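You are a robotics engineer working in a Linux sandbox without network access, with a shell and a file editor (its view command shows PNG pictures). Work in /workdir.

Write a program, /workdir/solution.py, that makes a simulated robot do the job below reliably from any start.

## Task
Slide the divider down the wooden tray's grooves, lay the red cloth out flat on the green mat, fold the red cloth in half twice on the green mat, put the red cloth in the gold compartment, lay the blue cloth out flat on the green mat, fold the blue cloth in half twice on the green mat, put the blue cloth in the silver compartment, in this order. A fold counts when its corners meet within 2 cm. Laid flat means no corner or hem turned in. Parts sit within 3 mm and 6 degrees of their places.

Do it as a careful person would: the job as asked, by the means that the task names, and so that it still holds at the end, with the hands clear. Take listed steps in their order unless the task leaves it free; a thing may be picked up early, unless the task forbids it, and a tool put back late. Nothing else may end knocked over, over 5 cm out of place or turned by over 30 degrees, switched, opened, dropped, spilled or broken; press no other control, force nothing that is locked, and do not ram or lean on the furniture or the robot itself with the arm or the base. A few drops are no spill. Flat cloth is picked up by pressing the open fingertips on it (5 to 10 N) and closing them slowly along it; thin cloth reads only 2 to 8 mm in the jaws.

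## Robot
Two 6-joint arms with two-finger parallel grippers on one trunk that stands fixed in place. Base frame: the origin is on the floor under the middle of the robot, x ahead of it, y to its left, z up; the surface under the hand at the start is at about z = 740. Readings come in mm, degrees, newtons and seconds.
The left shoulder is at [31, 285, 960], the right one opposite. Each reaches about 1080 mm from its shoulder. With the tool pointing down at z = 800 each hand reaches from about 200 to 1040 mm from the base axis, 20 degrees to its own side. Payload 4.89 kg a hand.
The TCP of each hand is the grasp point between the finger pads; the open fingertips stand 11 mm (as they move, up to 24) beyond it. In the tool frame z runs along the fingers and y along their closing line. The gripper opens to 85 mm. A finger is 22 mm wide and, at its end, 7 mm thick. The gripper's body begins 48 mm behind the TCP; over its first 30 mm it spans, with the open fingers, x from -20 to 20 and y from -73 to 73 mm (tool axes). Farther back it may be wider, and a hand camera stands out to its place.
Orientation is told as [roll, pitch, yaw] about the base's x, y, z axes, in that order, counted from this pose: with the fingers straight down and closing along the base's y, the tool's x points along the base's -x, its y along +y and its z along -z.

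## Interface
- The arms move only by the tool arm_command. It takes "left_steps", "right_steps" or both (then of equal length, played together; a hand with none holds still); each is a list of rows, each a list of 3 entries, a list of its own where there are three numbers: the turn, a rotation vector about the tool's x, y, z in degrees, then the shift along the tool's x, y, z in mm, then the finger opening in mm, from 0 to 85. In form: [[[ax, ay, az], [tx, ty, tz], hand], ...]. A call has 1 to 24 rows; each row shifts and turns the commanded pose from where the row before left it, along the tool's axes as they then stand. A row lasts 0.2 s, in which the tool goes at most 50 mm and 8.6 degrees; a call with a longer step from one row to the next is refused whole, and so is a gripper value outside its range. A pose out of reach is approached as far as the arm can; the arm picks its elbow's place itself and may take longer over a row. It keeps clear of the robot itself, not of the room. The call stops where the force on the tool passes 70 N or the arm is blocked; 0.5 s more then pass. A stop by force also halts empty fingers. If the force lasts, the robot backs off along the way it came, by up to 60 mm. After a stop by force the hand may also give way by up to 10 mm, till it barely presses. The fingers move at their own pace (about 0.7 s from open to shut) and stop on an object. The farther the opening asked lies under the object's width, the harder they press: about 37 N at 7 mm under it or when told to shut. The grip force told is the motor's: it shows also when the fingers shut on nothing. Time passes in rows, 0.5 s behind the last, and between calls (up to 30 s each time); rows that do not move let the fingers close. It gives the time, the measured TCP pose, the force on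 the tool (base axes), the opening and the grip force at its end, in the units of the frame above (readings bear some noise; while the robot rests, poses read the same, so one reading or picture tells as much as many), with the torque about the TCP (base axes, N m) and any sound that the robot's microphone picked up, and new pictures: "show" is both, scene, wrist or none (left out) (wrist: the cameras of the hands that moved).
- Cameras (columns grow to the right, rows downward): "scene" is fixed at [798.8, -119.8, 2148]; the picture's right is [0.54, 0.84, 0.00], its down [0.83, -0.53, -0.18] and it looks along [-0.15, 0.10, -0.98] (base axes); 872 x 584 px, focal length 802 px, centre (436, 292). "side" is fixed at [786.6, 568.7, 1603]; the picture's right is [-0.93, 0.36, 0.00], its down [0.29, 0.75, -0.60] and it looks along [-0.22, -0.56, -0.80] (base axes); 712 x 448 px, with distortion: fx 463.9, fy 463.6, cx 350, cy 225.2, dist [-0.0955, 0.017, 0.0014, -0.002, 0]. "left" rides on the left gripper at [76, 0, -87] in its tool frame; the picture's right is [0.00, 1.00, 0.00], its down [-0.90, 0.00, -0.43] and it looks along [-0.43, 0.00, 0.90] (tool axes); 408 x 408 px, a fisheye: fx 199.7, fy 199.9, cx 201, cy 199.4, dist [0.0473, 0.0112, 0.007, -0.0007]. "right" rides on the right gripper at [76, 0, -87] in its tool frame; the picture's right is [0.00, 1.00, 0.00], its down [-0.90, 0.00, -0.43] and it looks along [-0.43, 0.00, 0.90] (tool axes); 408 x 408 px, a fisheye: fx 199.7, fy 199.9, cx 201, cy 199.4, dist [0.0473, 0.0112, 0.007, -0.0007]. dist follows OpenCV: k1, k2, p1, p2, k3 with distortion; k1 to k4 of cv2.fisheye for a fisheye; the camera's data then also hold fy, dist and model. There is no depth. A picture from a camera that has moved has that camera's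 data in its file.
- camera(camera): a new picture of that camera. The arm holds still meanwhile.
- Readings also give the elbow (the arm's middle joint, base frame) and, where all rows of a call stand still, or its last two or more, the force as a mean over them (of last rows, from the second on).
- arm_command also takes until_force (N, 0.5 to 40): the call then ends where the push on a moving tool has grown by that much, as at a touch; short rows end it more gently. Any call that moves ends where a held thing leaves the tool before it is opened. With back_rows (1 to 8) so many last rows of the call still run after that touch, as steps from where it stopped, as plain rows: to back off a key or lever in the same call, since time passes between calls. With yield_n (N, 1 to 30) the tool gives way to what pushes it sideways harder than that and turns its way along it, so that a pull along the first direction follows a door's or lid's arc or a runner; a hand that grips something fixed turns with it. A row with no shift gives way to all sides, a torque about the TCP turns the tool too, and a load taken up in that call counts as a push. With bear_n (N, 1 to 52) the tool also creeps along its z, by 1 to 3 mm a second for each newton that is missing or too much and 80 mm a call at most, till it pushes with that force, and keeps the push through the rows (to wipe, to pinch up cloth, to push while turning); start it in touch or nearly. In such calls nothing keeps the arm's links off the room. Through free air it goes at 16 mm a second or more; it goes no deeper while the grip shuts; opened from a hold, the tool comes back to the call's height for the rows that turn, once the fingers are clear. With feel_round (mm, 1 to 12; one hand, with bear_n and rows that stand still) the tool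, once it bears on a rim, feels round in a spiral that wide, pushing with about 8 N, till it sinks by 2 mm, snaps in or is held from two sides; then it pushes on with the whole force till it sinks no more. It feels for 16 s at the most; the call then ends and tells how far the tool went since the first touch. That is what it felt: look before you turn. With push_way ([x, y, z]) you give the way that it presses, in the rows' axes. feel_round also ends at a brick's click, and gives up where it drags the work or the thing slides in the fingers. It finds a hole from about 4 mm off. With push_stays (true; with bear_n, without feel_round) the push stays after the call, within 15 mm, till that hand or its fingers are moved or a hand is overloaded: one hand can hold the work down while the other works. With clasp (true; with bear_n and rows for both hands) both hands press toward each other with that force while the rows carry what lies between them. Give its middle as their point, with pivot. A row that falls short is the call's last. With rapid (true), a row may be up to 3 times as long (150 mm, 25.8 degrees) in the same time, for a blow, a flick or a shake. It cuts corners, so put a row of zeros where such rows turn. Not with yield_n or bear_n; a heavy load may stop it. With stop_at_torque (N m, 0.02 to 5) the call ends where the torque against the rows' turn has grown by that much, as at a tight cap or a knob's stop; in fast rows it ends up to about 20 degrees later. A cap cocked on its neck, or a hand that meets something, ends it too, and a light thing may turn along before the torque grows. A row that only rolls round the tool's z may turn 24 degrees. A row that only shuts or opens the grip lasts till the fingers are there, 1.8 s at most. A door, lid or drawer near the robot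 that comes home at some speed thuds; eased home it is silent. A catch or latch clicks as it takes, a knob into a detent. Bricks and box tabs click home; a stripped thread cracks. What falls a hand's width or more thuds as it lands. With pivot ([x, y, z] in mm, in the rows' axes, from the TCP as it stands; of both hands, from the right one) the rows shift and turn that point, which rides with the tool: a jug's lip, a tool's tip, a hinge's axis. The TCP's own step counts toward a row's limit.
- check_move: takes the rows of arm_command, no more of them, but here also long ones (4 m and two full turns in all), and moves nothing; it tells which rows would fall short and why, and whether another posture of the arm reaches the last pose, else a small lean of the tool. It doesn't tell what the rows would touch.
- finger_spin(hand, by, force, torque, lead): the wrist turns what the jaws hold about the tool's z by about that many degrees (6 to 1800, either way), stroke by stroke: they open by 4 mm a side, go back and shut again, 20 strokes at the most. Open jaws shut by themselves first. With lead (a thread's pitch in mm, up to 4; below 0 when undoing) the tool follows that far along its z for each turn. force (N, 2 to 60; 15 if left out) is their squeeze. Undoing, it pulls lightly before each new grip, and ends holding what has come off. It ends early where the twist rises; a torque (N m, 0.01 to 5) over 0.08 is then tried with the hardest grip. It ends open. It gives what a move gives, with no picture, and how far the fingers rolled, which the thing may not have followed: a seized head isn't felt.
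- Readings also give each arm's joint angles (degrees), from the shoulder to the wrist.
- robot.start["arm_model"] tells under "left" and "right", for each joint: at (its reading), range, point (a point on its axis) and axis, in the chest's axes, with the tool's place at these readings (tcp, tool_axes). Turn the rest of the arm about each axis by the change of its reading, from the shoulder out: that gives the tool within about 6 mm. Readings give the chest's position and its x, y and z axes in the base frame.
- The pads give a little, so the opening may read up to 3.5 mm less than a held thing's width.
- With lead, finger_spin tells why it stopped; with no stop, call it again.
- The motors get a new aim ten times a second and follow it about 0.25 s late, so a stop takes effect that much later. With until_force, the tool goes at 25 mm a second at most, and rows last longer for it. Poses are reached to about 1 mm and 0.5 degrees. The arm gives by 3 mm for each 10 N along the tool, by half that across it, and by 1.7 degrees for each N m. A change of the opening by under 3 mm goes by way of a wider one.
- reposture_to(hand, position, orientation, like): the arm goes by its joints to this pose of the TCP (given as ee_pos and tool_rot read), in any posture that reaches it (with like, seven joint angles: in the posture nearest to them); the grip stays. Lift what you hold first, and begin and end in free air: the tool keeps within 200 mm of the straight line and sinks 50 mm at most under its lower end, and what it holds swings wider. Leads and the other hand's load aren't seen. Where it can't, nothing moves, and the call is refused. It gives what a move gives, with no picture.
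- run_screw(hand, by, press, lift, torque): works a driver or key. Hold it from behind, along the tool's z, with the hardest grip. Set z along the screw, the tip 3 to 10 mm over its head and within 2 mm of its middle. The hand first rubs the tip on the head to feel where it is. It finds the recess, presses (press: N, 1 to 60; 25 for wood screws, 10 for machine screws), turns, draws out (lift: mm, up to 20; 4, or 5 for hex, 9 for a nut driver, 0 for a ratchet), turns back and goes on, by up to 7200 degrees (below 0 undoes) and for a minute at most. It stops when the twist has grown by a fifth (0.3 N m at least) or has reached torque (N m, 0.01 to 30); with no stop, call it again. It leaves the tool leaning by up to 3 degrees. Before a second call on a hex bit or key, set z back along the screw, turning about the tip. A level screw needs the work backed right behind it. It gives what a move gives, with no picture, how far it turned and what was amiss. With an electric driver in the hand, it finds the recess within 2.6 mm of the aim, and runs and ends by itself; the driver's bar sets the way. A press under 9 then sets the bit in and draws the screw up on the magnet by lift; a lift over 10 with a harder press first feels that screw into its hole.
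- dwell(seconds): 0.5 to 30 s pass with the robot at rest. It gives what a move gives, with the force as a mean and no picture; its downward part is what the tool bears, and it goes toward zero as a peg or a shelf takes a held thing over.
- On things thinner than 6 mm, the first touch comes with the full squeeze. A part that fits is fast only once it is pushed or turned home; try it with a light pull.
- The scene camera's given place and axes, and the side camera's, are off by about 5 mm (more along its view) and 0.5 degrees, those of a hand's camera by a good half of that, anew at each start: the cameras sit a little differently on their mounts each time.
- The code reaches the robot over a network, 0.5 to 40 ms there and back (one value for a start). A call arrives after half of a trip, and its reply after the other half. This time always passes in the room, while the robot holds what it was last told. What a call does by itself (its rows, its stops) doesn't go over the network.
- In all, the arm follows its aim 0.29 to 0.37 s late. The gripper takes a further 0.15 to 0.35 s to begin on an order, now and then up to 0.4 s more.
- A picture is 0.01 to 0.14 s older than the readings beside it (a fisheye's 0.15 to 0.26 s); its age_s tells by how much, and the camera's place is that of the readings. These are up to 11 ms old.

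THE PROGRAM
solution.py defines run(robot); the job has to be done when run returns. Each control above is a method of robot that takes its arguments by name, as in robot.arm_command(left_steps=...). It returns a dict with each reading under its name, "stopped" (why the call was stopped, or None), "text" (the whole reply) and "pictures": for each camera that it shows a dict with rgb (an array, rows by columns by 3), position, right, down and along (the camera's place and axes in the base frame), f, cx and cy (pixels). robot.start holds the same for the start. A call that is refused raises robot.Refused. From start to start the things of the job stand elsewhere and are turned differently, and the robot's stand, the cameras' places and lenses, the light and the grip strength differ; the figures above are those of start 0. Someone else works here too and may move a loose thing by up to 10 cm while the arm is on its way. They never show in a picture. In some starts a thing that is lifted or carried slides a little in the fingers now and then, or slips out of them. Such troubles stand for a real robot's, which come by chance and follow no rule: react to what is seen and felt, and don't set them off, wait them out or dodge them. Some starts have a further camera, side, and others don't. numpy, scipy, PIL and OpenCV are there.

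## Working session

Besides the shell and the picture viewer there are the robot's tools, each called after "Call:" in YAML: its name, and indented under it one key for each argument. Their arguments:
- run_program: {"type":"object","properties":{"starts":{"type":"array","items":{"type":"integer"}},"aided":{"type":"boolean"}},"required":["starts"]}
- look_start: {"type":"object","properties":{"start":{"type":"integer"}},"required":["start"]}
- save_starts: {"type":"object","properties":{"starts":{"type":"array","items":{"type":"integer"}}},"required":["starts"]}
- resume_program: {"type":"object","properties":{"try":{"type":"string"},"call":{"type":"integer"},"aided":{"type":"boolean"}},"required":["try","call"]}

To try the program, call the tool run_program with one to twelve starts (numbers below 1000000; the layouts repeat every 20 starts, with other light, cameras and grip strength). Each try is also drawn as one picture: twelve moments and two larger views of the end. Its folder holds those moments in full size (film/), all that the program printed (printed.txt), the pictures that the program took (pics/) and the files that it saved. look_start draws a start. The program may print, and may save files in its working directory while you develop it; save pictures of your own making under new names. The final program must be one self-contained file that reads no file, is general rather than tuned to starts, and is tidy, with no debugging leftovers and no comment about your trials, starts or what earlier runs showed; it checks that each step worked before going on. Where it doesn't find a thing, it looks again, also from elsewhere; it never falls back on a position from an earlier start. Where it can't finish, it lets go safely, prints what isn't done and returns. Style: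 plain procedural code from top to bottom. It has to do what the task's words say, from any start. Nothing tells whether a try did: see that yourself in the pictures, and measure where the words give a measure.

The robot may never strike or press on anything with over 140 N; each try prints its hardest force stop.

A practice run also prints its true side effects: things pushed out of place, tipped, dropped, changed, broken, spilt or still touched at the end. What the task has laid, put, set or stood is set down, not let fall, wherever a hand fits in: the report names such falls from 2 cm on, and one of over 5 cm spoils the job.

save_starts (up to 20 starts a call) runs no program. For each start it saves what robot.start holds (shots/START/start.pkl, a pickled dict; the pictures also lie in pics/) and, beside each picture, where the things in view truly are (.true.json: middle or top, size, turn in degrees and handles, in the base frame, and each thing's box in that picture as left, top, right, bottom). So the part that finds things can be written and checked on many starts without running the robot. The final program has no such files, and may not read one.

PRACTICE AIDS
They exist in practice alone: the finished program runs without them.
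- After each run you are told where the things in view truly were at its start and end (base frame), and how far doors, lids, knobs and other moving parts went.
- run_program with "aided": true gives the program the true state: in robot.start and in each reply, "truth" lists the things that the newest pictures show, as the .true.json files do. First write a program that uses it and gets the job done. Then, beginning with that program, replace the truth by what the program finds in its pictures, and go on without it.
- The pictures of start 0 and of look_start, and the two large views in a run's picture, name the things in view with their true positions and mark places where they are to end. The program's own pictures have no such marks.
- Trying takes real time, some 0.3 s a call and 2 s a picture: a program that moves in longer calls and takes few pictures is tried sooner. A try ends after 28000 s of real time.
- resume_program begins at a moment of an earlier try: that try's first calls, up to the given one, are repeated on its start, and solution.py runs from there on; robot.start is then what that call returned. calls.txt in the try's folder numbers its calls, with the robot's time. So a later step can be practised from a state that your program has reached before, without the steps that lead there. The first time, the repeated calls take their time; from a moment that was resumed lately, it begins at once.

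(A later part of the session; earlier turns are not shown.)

View /workdir/pics/m0.png

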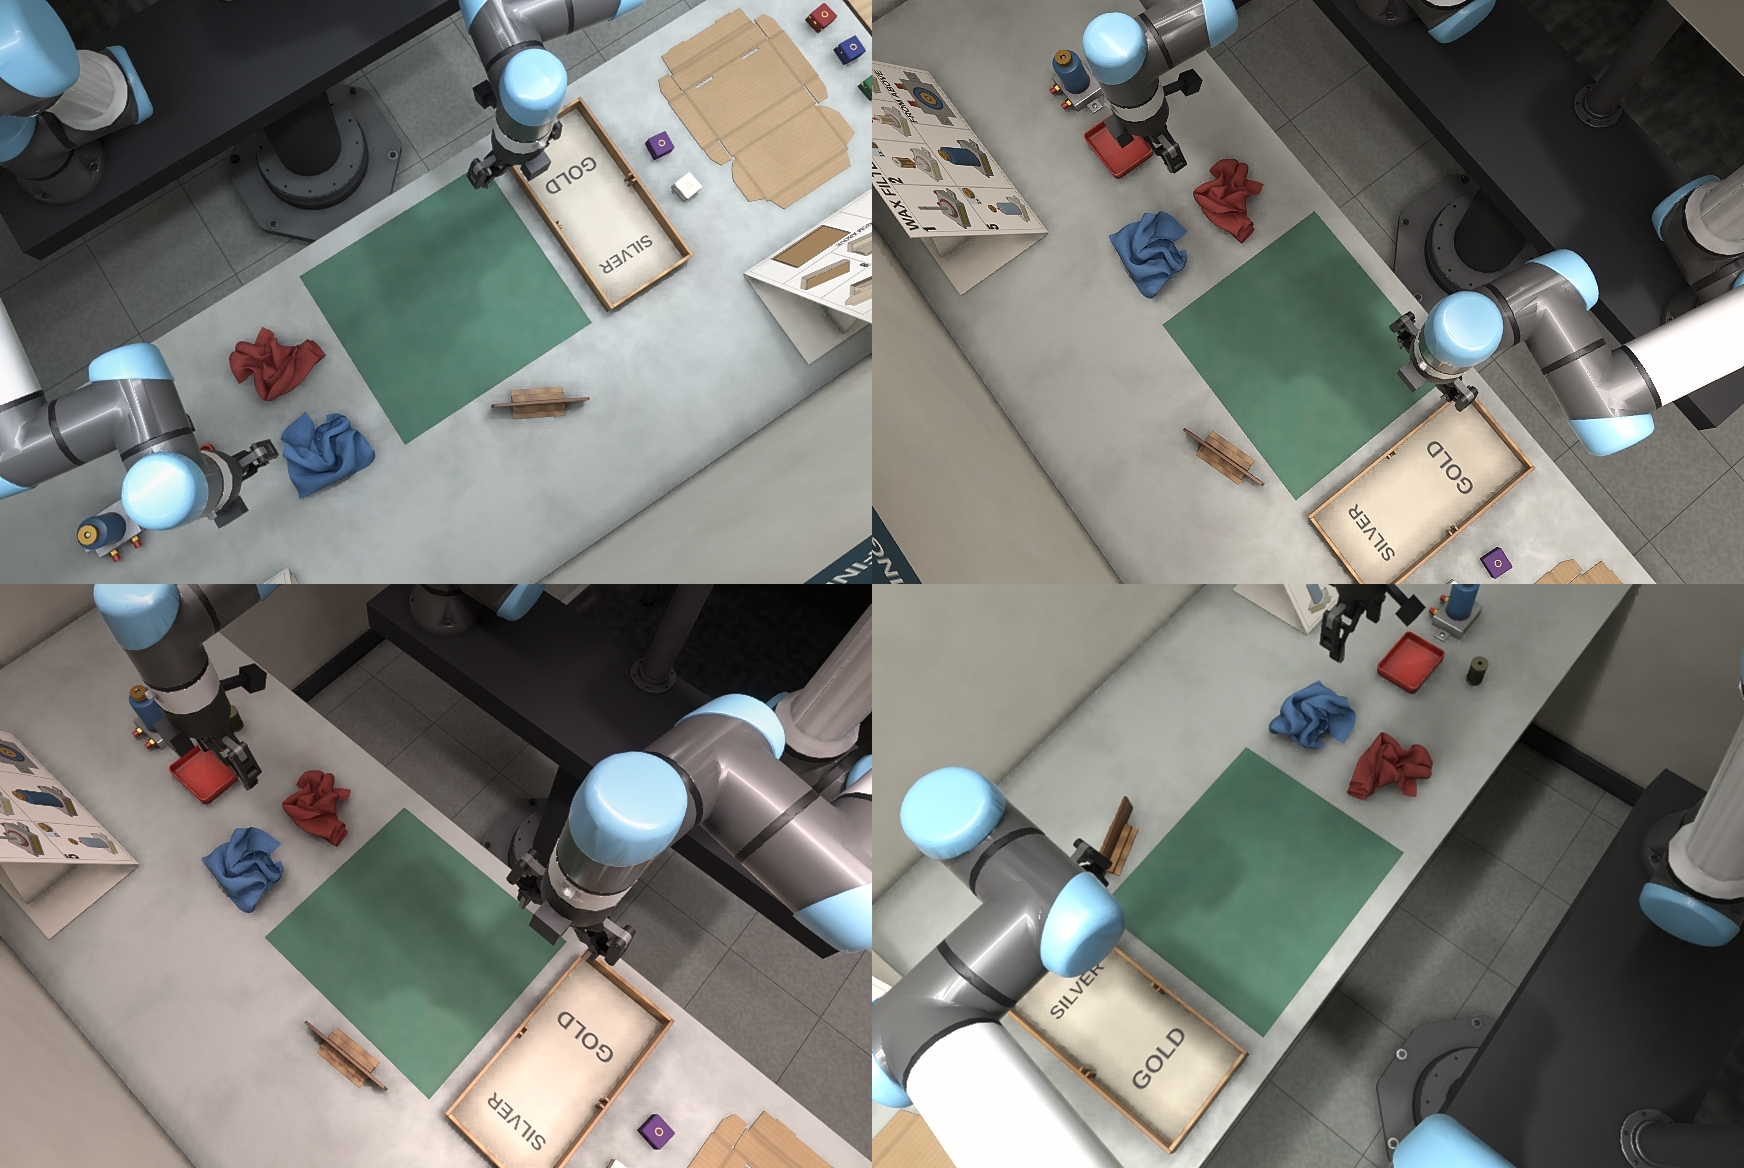

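View /workdir/pics/m1.png

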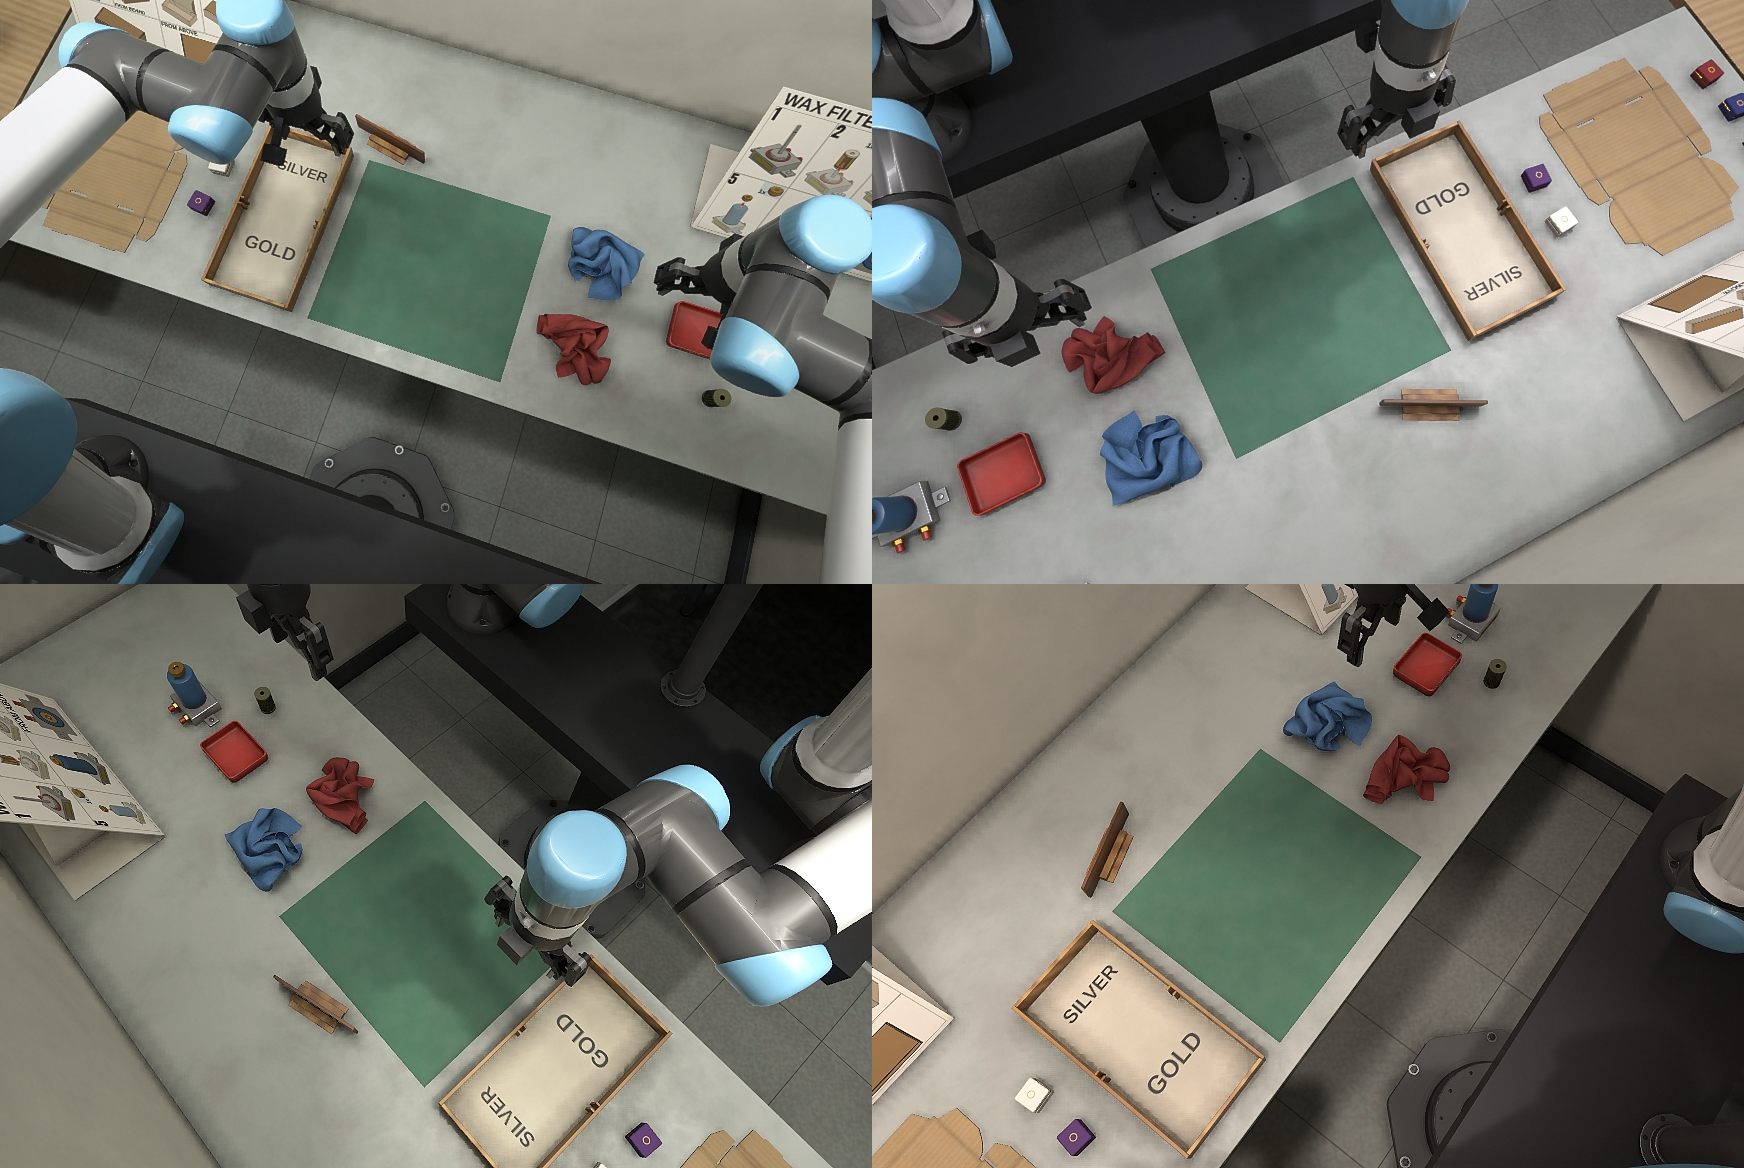

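View /workdir/pics/m3.png

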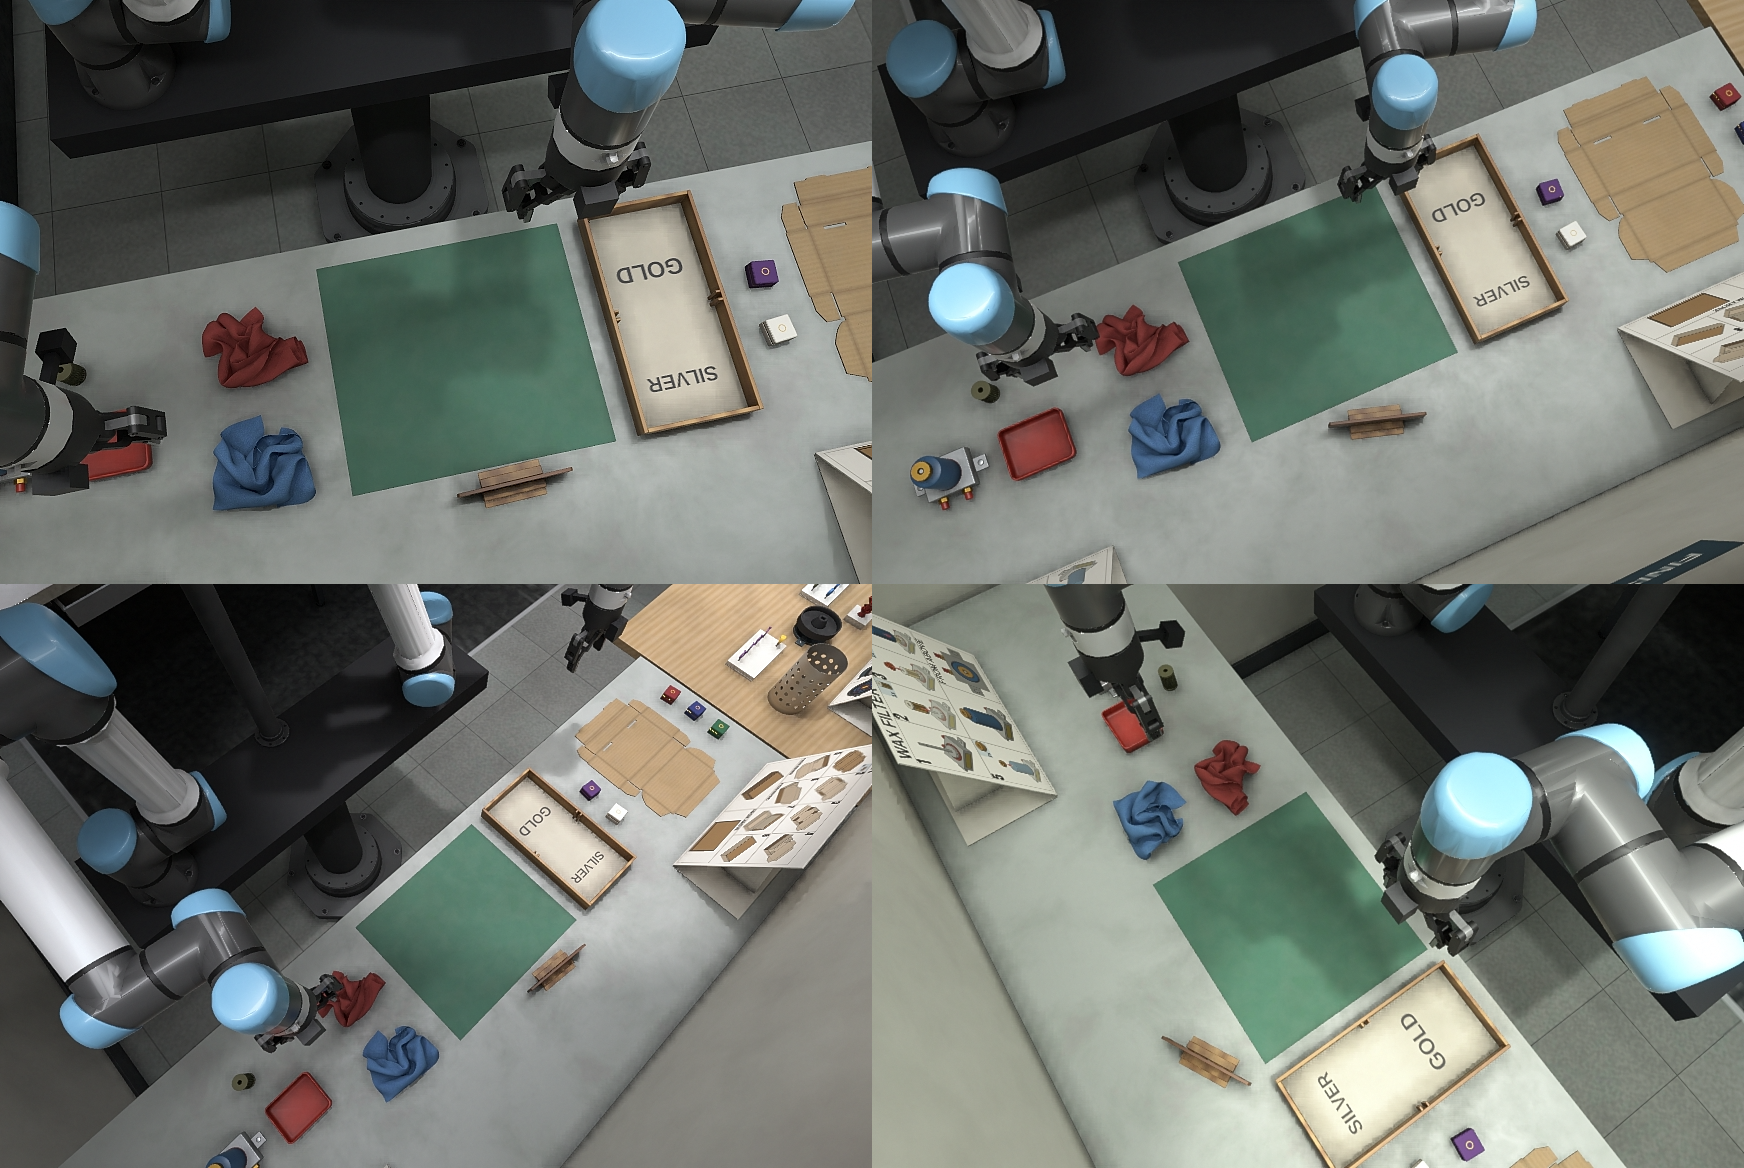

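```bash
mkdir -p /workdir/dev && cd /workdir/dev && cat > lib0.py <<'E'
import time, pickle, json
import numpy as np, cv2
from scipy.spatial.transform import Rotation as Rot

R0 = np.diag([-1.0, 1.0, -1.0])
S = {}

def rot(yaw=0, pitch=0, roll=0):
    return Rot.from_euler('xyz', [roll, pitch, yaw], degrees=True).as_matrix() @ R0

def note(r):
    if 'left_ee_pos' in r:
        S['last'] = r
    if r.get('truth') is not None:
        S['truth'] = r['truth']
    return r

def pose(h):
    r = S['last']
    a = r[h + '_tool_rot']
    return np.array(r[h + '_ee_pos'], float), rot(a[2], a[1], a[0])

def path_rows(h, way, counts):
    p, R = pose(h)
    rows = []
    for (q, Q, g), n in zip(way, counts):
        q = p if q is None else np.array(q, float)
        Q = R if Q is None else Q
        g0 = S['grip'][h]
        g = g0 if g is None else g
        w = Rot.from_matrix(R.T @ Q).as_rotvec() / n
        d = (q - p) / n
        for i in range(n):
            rows.append([np.degrees(w).tolist(), (R.T @ d).tolist(), float(g)])
            R = R @ Rot.from_rotvec(w).as_matrix()
        p = q
        S['grip'][h] = g
    return rows

def path_counts(h, way, step, turn):
    p, R = pose(h)
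    out = []
    for q, Q, g in way:
        q = p if q is None else np.array(q, float)
        Q = R if Q is None else Q
        a = np.degrees(Rot.from_matrix(R.T @ Q).magnitude())
        out.append(max(1, int(np.ceil(max(np.linalg.norm(q - p) / step, a / turn)))))
        p, R = q, Q
    return out

def move(left=None, right=None, step=45, turn=8, counts=None, show=None, **kw):
    ways = {h: w for h, w in (('left', left), ('right', right)) if w}
    if counts is None:
        counts = np.max([path_counts(h, w, step, turn) for h, w in ways.items()], axis=0)
    rows = {h: path_rows(h, w, counts) for h, w in ways.items()}
    n = int(sum(counts))
    t = time.time()
    for i in range(0, n, 24):
        args = {h + '_steps': r[i:i + 24] for h, r in rows.items()}
        if show and i + 24 >= n:
            args['show'] = show
        r = note(S['robot'].arm_command(**args, **kw))
        if r['stopped']:
            break
    print('move', n, 'rows; clock', r['clock'], 'real %.1f' % (time.time() - t), 'stopped', r['stopped'], *[(h, r[h + '_ee_pos'], r[h + '_tool_rot'], r[h + '_wrist_force'], r[h + '_opening'], r[h+'_gripper_force']) for h in ways])
    return r

def snap(cam):
    r = note(S['robot'].camera(camera=cam))
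    return r['pictures'][cam]

def truth(name):
    for t in S['truth']:
        if t['name'] == name:
            return t

def begin(robot):
    S['robot'] = robot
    note(robot.start)
    S['grip'] = {h: min(85.0, max(0.0, robot.start[h + '_opening'])) if robot.start[h + '_gripper_force'] < 5 else 0.0 for h in ('left', 'right')}
E
cat > e1.py <<'E'
def run(robot):
    begin(robot)
    print(type(S['truth']), str(S['truth'])[:600])
    move(right=[([600, -291, 900], rot(), 85)], left=[([500, 400, 1000], rot(), 85)], show='wrist')
    move(right=[([600, -291, 830], rot(), 85)], show='wrist')
    move(right=[([770, -291, 830], rot(), 85)], show='wrist')
    move(right=[([553, -291, 830], rot(), 40)], show='wrist')
    r = move(right=[([553, -291, 740], rot(), 40)], until_force=4, show='wrist')
    print(r['text'])
    r = move(right=[(None, None, 0)], show='wrist')
    print(r['text'])
    move(right=[([553, -291, 1050], rot(), 0), ([600, 0, 1050], rot(), 0)], step=30, show='both')
    print(truth('red cloth'))
    move(left=[([600, 300, 1000], rot(-90), 85)], show='both')
    move(right=[([600, -150, 770], rot(), 0)], step=20, show='both')
    move(right=[(None, None, 40), ([600, -300, 1000], rot(), 40)], show='both')
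    print(truth('red cloth'))
    move(left=[([650, 50, 950], rot(), 85)], show='both')
E
cat lib0.py e1.py > ../solution.py
```

```text
(no output)
```

Call:
run_program:
  starts: [0]
  aided: true

```text
start 0: the program ran to its end; ended at 30 s after 11 calls; force stops 0; side effects: none; picture: runs/002_start0/film.png
truly, at the start (base frame, mm): dark divider middle [853.0, 51.0, 767.0], turned -119.0 degrees; red cloth middle [553.0, -291.0, 758.0]; green mat top [614.0, 15.0, 741.0], turned -90.0 degrees; gold compartment top [527.0, 330.0, 745.0], turned -90.0 degrees; blue cloth middle [728.0, -291.0, 757.0]; silver compartment top [701.0, 330.0, 745.0], turned -90.0 degrees; wooden cloth tray middle [614.0, 330.0, 760.0], turned -90.0 degrees; scrap tray middle [649.0, -510.0, 751.0], turned -90.0 degrees; knurled filter nut middle [639.0, -660.0, 847.0], turned -90.0 degrees; filter cover middle [639.0, -660.0, 802.0], turned -90.0 degrees; clogged cartridge middle [534.0, -560.0, 763.0], turned -90.0 degrees; purple case middle [589.0, 495.0, 753.0], turned -97.0 degrees; white case middle [679.0, 490.0, 753.0], turned -85.0 degrees; filter leaflet middle [948.0, -660.0, 873.0], turned -90.0 degrees; slotted block middle [853.0, 51.0, 747.0], turned -119.0 degrees
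truly, at the end (base frame, mm): dark divider middle [853.0, 51.0, 767.0], turned -119.0 degrees; red cloth middle [602.0, -149.0, 755.0]; green mat top [614.0, 15.0, 741.0], turned -90.0 degrees; gold compartment top [527.0, 330.0, 745.0], turned -90.0 degrees; blue cloth middle [728.0, -291.0, 757.0]; silver compartment top [701.0, 330.0, 745.0], turned -90.0 degrees; slotted block middle [853.0, 51.0, 747.0], turned -119.0 degrees; scrap tray middle [649.0, -510.0, 751.0], turned -90.0 degrees; wooden cloth tray middle [614.0, 330.0, 760.0], turned -90.0 degrees; clogged cartridge middle [534.0, -560.0, 763.0], turned -90.0 degrees; knurled filter nut middle [639.0, -660.0, 847.0], turned -90.0 degrees; filter cover middle [639.0, -660.0, 802.0], turned -90.0 degrees
truly, parts that move: mailer right front ear turns from 90 (shut) to 0 (open) degrees: 0 at the start, 0 to 0 on the way, 0 at the end; mailer right side turns from 90 (shut) to 0 (open) degrees: 0 at the start, 0 to 0 on the way, 0 at the end; mailer right back ear turns from 90 (shut) to 0 (open) degrees: 0 at the start, 0 to 0 on the way, 0 at the end; mailer front wall turns from 90 (shut) to 0 (open) degrees: -0 at the start, -0 to -0 on the way, -0 at the end; mailer wall top turns from 90 (shut) to 0 (open) degrees: -0 at the start, -0 to -0 on the way, -0 at the end; mailer inner wall turns from 90 (shut) to 0 (open) degrees: -0 at the start, -0 to -0 on the way, -0 at the end; mailer right lid wing turns from 90 (shut) to 0 (open) degrees: 0 at the start, 0 to 0 on the way, 0 at the end
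, -0.2, 0.0]
right_wrist_force: [0.1, 0.1, 1.3]
right_moment: [0.04, 0.0, 0.0]
right_opening: 39.5
right_gripper_force: 0.0
right_joint angles: [-0.6, 26.4, 0.0, 122.3, 148.8, 89.9, -0.6]
right_elbow: [249.0, -413.7, 1344.8]
right joints allow a turn about the tool's z of: [170.0, -170.0]
chest position: [-0.1, 0.1, 960.0]
chest axes: [[1.0, 0.0, 0.0], [0.0, 1.0, 0.0], [0.0, 0.0, 1.0]]
stopped in row 2 (right hand): the force on the tool changed by as much as was asked; the commanded pose now lies on the row's line, as far along as the tool got
move 1 rows; clock 12.0 real 12.9 stopped None ('right', [555.2, -290.9, 766.1], [0.3, -0.1, 0.0], [1.2, 0.0, 6.1], 3.3, 37.1)
clock: 12.0
left_ee_pos: [499.1, 400.4, 1000.2]
left_tool_rot: [0.0, 0.0, 0.0]
left_wrist_force: [0.8, 0.5, -0.2]
left_mean force: [0.04, 0.14, 0.17]
left_moment: [0.0, 0.05, 0.0]
left_opening: 85.0
left_gripper_force: 0.1
left_joint angles: [-15.2, -6.4, 0.0, 117.3, 110.9, 90.0, -15.2]
left_elbow: [15.5, 400.2, 1379.9]
right_ee_pos: [555.2, -290.9, 766.1]
right_tool_rot: [0.3, -0.1, 0.0]
right_wrist_force: [1.2, 0.0, 6.1]
right_mean force: [0.22, 0.25, 3.93]
right_moment: [-0.02, 0.01, 0.02]
right_opening: 3.3
right_gripper_force: 37.1
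right_joint angles: [-0.8, 26.1, 0.0, 122.2, 148.4, 89.7, -0.8]
right_elbow: [247.7, -414.0, 1341.8]
right joints allow a turn about the tool's z of: [170.0, -170.0]
chest position: [-0.2, 0.2, 960.0]
chest axes: [[1.0, 0.0, 0.0001], [0.0, 1.0, -0.0001], [-0.0001, 0.0001, 1.0]]
move 20 rows; clock 16.7 real 27.7 stopped None ('right', [598.1, 1.5, 1046.7], [-0.2, 0.1, 0.0], [0.9, -0.2, 0.4], 3.0, 36.8)
{'name': 'red cloth', 'centre': [596.0, 0.0, 1003.0], 'corners': [[518.0, -30.0, 1026.0], [530.0, -49.0, 1032.0], [666.0, 3.0, 1015.0], [613.0, 59.0, 1012.0]], 'top_z': 1056.0}
move 12 rows; clock 19.8 real 16.0 stopped None ('left', [600.4, 299.9, 1000.3], [-0.1, 0.3, -90.2], [-0.3, -0.6, -0.3], 85.0, 0.0)
move 16 rows; clock 23.8 real 23.4 stopped None ('right', [600.6, -150.6, 772.2], [0.0, -0.1, 0.0], [0.4, 0.0, 4.7], 3.0, 36.9)
move 8 rows; clock 26.7 real 13.0 stopped None ('right', [599.0, -299.4, 998.2], [0.0, -0.2, 0.0], [-0.6, -0.2, -0.2], 40.0, 0.1)
{'name': 'red cloth', 'centre': [602.0, -149.0, 755.0], 'corners': [[529.0, -119.0, 744.0], [544.0, -221.0, 761.0], [669.0, -165.0, 749.0], [653.0, -75.0, 745.0]], 'top_z': 791.0}
move 12 rows; clock 29.8 real 4.5 stopped None ('left', [650.1, 49.7, 950.4], [-0.1, -0.2, 0.0], [0.0, -0.5, 0.4], 85.0, 0.0)
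```

View /workdir/runs/002_start0/film.png

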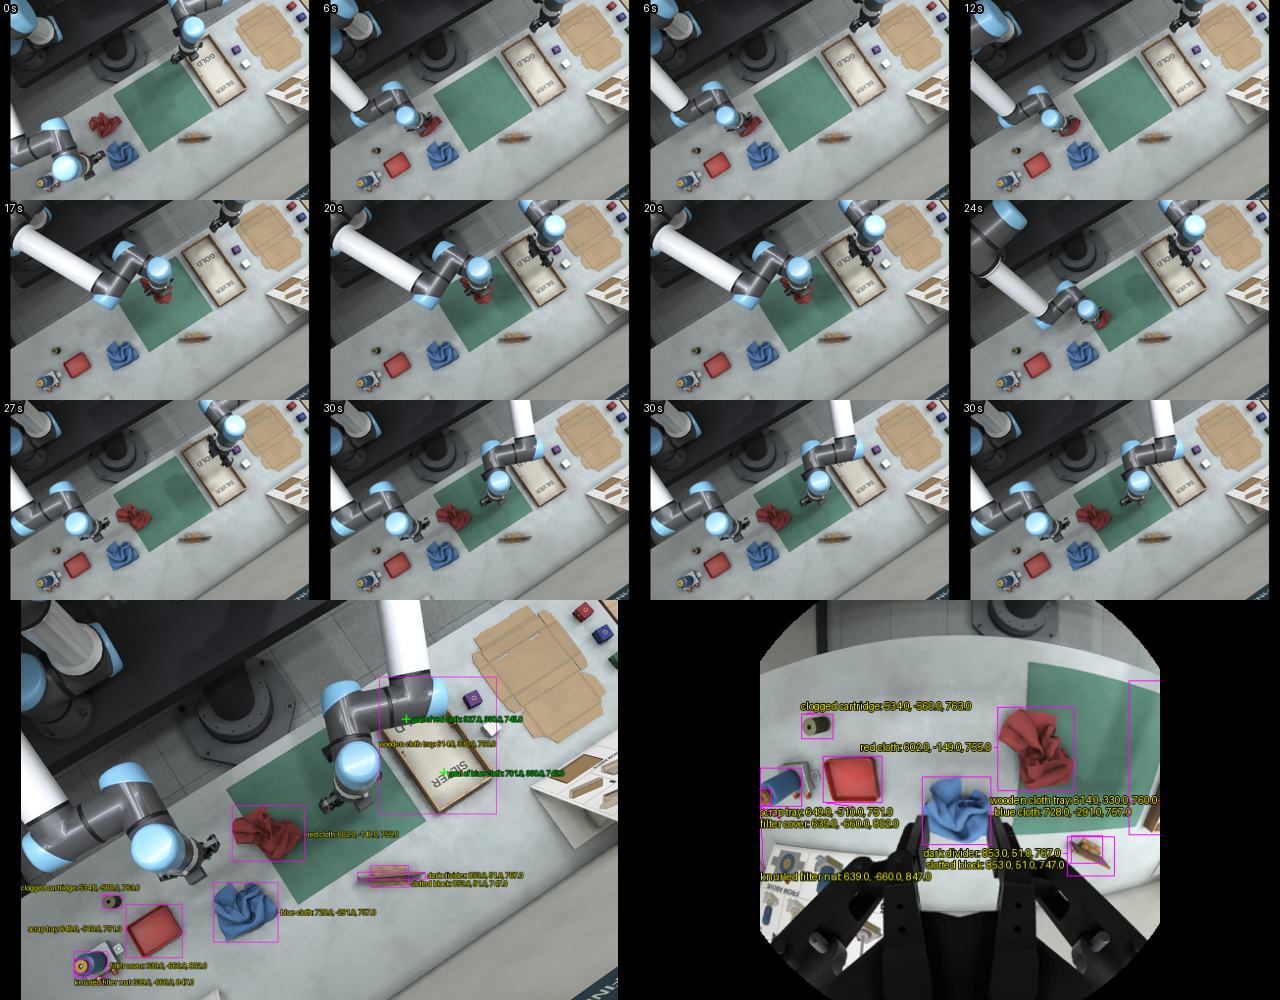

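```bash
cd /workdir/runs/002_start0; ls -R . ; cat calls.txt; cut -c1-250 printed.txt | head -30
```

```text
.:
calls.txt
film
film.png
pics
printed.txt
solution.py

./film:
00_0s.png
01_6s.png
02_6s.png
03_12s.png
04_17s.png
05_20s.png
06_20s.png
07_24s.png
08_27s.png
09_30s.png
10_30s.png
11_30s.png

./pics:
000_left.json
000_left.png
000_right.json
000_right.png
000_scene.json
000_scene.png
000_side.json
000_side.png
001_left.json
001_left.png
001_right.json
001_right.png
002_right.json
002_right.png
003_right.json
003_right.png
004_right.json
004_right.png
006_right.json
006_right.png
007_right.json
007_right.png
009_right.json
009_right.png
009_scene.json
009_scene.png
010_left.json
010_left.png
010_scene.json
010_scene.png
011_right.json
011_right.png
011_scene.json
011_scene.png
012_right.json
012_right.png
012_scene.json
012_scene.png
013_left.json
013_left.png
013_scene.json
013_scene.png
1 1.8 s arm_command
2 2.9 s arm_command
3 4.4 s arm_command
4 6.1 s arm_command
5 9.7 s arm_command
6 12.0 s arm_command
7 16.7 s arm_command
8 19.8 s arm_command
9 23.8 s arm_command
10 26.7 s arm_command
11 29.8 s arm_command
<class 'list'> [{'name': 'dark divider', 'centre': [853.0, 51.0, 767.0], 'size': [163.0, 5.0, 46.0], 'yaw': -119.0, 'tilt': 0, 'foot_top_z': [744.0, 790.0]}, {'name': 'red cloth', 'centre': [553.0, -291.0, 758.0], 'corners': [[482.0, -280.0, 743.0], 
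move 5 rows; clock 1.8 real 3.7 stopped None ('left', [499.5, 400.3, 1001.4], [-0.2, -0.1, 0.0], [-0.3, 0.5, -0.3], 85.0, 0.0) ('right', [600.8, -289.5, 899.2], [-0.1, 0.0, 0.0], [-0.7, -0.8, 0.3], 85.5, 0.0)
move 2 rows; clock 2.9 real 2.6 stopped None ('right', [600.1, -291.8, 830.8], [0.0, 0.1, 0.0], [-0.4, 0.7, 0.8], 85.5, 0.0)
move 4 rows; clock 4.4 real 2.7 stopped None ('right', [769.2, -290.9, 829.7], [0.0, 0.2, 0.0], [0.8, 0.2, -0.1], 85.5, 0.1)
move 5 rows; clock 6.1 real 2.9 stopped None ('right', [553.1, -292.3, 829.1], [0.1, -0.4, 0.0], [0.2, -0.3, -0.4], 39.5, 0.0)
move 2 rows; clock 9.7 real 10.5 stopped stopped in row 2 (right hand): the force on the tool changed by as much as was asked; the commanded pose now lies on the row's line, as far along as the tool got ('right', [555.1, -290.4, 764.4], [0.1, -0.2, 0
clock: 9.7
left_ee_pos: [499.2, 400.4, 1000.1]
left_tool_rot: [0.0, 0.0, 0.0]
left_wrist_force: [-0.5, 1.1, 0.1]
left_moment: [-0.03, 0.02, -0.03]
left_opening: 85.0
left_gripper_force: 0.0
left_joint angles: [-15.2, -6.4, 0.0, 117.3, 110.9, 90.0, -15.2]
left_elbow: [15.5, 400.2, 1379.9]
right_ee_pos: [555.1, -290.4, 764.4]
right_tool_rot: [0.1, -0.2, 0.0]
right_wrist_force: [0.1, 0.1, 1.3]
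right_moment: [0.04, 0.0, 0.0]
right_opening: 39.5
right_gripper_force: 0.0
right_joint angles: [-0.6, 26.4, 0.0, 122.3, 148.8, 89.9, -0.6]
right_elbow: [249.0, -413.7, 1344.8]
right joints allow a turn about the tool's z of: [170.0, -170.0]
chest position: [-0.1, 0.1, 960.0]
chest axes: [[1.0, 0.0, 0.0], [0.0, 1.0, 0.0], [0.0, 0.0, 1.0]]
stopped in row 2 (right hand): the force on the tool changed by as much as was asked; the commanded pose now lies on the row's line, as far along as the tool got
move 1 rows; clock 12.0 real 12.9 stopped None ('right', [555.2, -290.9, 766.1], [0.3, -0.1, 0.0], [1.2, 0.0, 6.1], 3.3, 37.1)
clock: 12.0
left_ee_pos: [499.1, 400.4, 1000.2]
```

```bash
cd /workdir; cat > mont.py <<'E'
import sys,cv2,numpy as np,glob,os
# usage: mont.py out cols size files...
out,cols,size=sys.argv[1],int(sys.argv[2]),int(sys.argv[3])
ims=[]
for f in sys.argv[4:]:
    im=cv2.imread(f); h,w=im.shape[:2]; s=size/max(h,w)
    im=cv2.resize(im,None,fx=s,fy=s,interpolation=cv2.INTER_CUBIC if s>1 else cv2.INTER_AREA)
    cv2.putText(im,os.path.basename(f)[:-4],(4,14),0,0.5,(0,255,255),1)
    ims.append(im)
H=max(i.shape[0] for i in ims);W=max(i.shape[1] for i in ims)
ims=[cv2.copyMakeBorder(i,0,H-i.shape[0],0,W-i.shape[1],0) for i in ims]
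while len(ims)%cols: ims.append(ims[0]*0)
cv2.imwrite(out,np.vstack([np.hstack(ims[i:i+cols]) for i in range(0,len(ims),cols)]))
E
cd runs/002_start0/pics; python3 /workdir/mont.py /workdir/pics/a.png 3 520 001_right.png 002_right.png 003_right.png 007_right.png 009_right.png 010_left.png
```

```text
(no output)
```

View /workdir/pics/a.png

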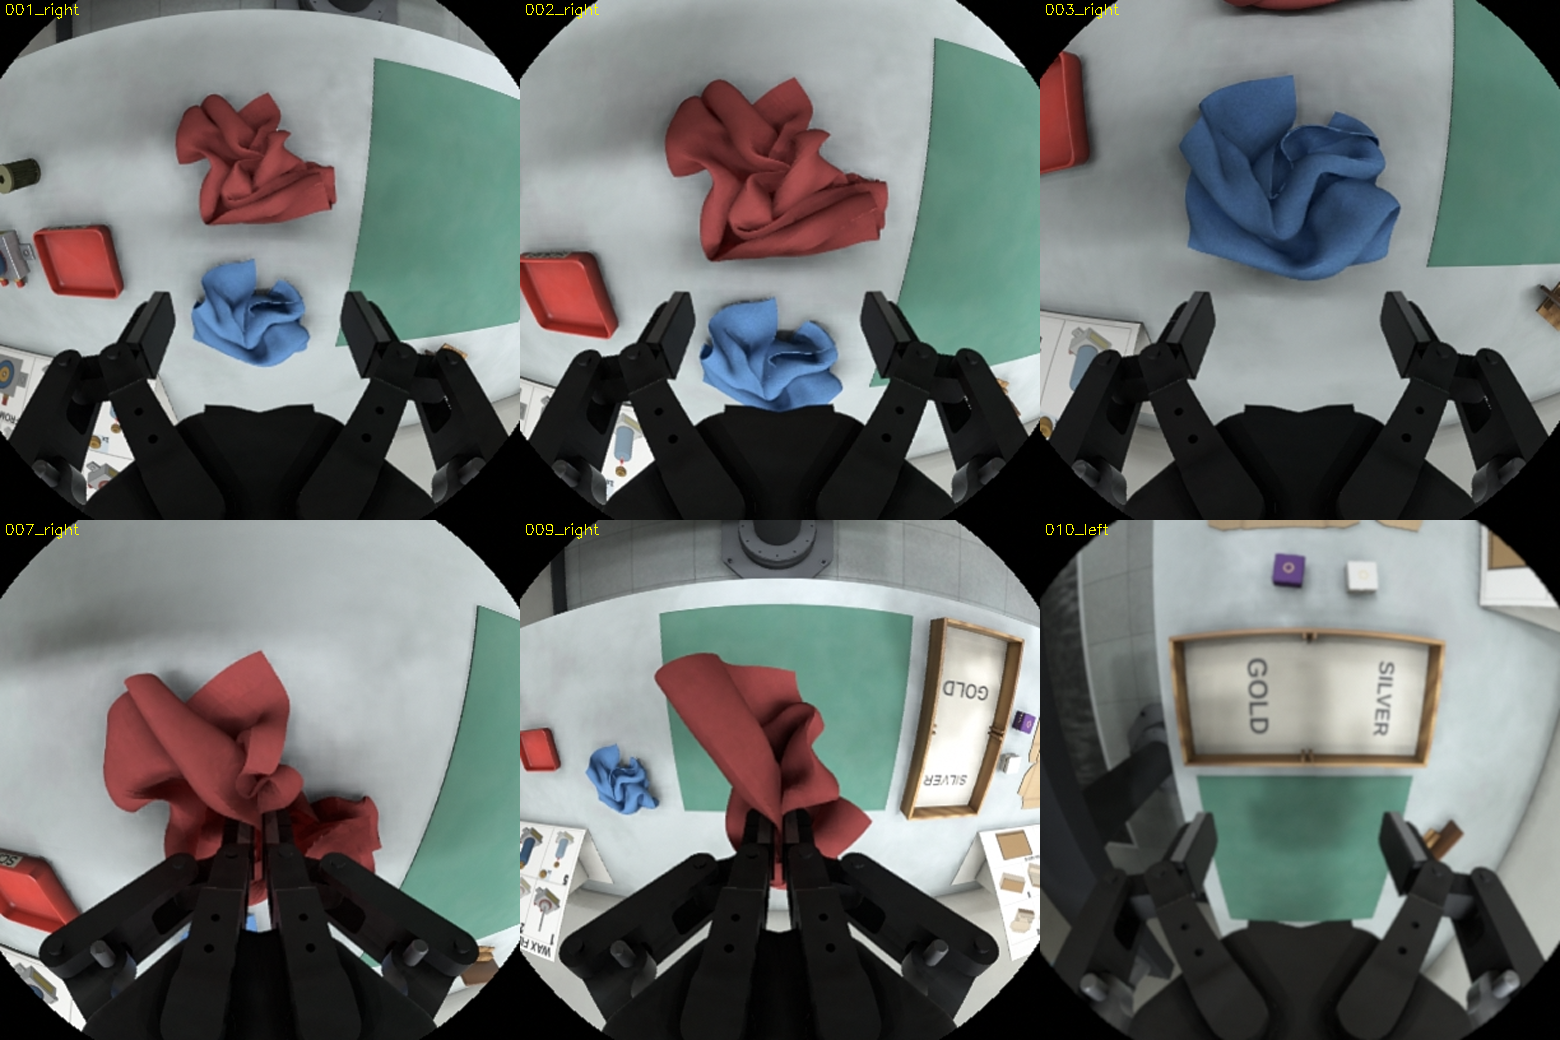

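```bash
cd /workdir/dev && cat >> lib0.py <<'E'

IDS = {(530.2, 182.0): 0, (530.0, 182.6): 1, (558.9, 203.3): 2, (680.9, 247.4): 3, (683.3, 234.6): 4, (526.0, 194.1): 5, (579.3, 181.5): 6, (397.5, 591.0): 7, (559.1, 234.7): 8, (583.7, 130.8): 9, (514.0, 223.3): 10, (542.5, 141.5): 11}
def which(robot):
    p = robot.start['left_ee_pos']
    return IDS[min(IDS, key=lambda k: abs(k[0] - p[0]) + abs(k[1] - p[1]))]

def unit(v):
    v = np.array(v, float)
    return v / np.linalg.norm(v)

def frame(z, x):
    z = unit(z)
    x = unit(np.array(x, float) - z * np.dot(x, z))
    return np.column_stack([x, np.cross(z, x), z])

def ang(v):
    return np.degrees(np.arctan2(v[1], v[0]))

def wrap(a, period=360.0, mid=0.0):
    return (a - mid + period / 2) % period - period / 2 + mid

def close_on(hands, g0, force=7, n=5, show=None):
    gs = list(np.linspace(g0, 0, n + 1)) + [0]
    w = {h: [(None, None, g) for g in gs] for h in hands}
    return move(**w, bear_n=force, show=show)

def pinch(h, xy, yaw, g=35, top=830, show=None):
    R = rot(yaw)
    move(**{h: [([xy[0], xy[1], top], R, g)]})
    move(**{h: [([xy[0], xy[1], 767], R, g)]}, step=25)
    return close_on([h], g, show=show)

def corners(name):
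    return np.array(truth(name)['corners'])

def report(name):
    c = corners(name)
    print('TRUTH', name, c.tolist(), 'top', truth(name)['top_z'], 'sides', np.round(np.linalg.norm(c - np.roll(c, 1, 0), axis=1)), 'diag', np.round(np.linalg.norm(c[:2] - c[2:], axis=1)))
E
cat > e2.py <<'E'
def run(robot):
    begin(robot)
    k = which(robot)
    print('exp', k, 'wall', time.time())
    name = 'red cloth' if k % 2 == 0 else 'blue cloth'
    c = corners(name); m = np.array(truth(name)['centre'])
    i = 0
    d = unit((m - c[i])[:2])
    xy = c[i, :2] + 18 * d
    yaw = wrap(ang(d), 180)
    look = frame([0, -1, -0.7], [0, 0, -1])
    move(left=[([620, 330, 1000], look, 85)], right=[([xy[0], xy[1], 900], rot(yaw), 35)], show='wrist')
    pinch('right', xy, yaw, show='wrist')
    move(right=[([xy[0], xy[1], 1150], None, 0), ([620, 0, 1150], rot(0), 0)], step=40, show='wrist')
    snap('left'); report(name)
    if k >= 2:
        p, R = pose('right')
        w = []
        for j in range(3):
            w += [(p + [0, 0, 50], R, 0), (p + [0, 0, -40], R, 0)]
        move(right=w + [(p, R, 0)], step=150, rapid=True)
        snap('left'); report(name)
    move(right=[(None, rot(90), 0)], turn=20)
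    snap('left'); report(name)
    move(right=[([620, 170, 1080], rot(90), 0), ([620, -170, 785], rot(90), 0)], left=[([620, 450, 1050], rot(-90), 85), (None, None, 85)], step=35, show='both')
    report(name)
    move(right=[(None, None, 30)])
    move(right=[([620, -170, 900], rot(90), 85), ([620, -30, 950], rot(0), 85)], show='both')
    report(name)
    print('wall', time.time())
E
cat lib0.py e2.py > ../solution.py
```

```text
(no output)
```

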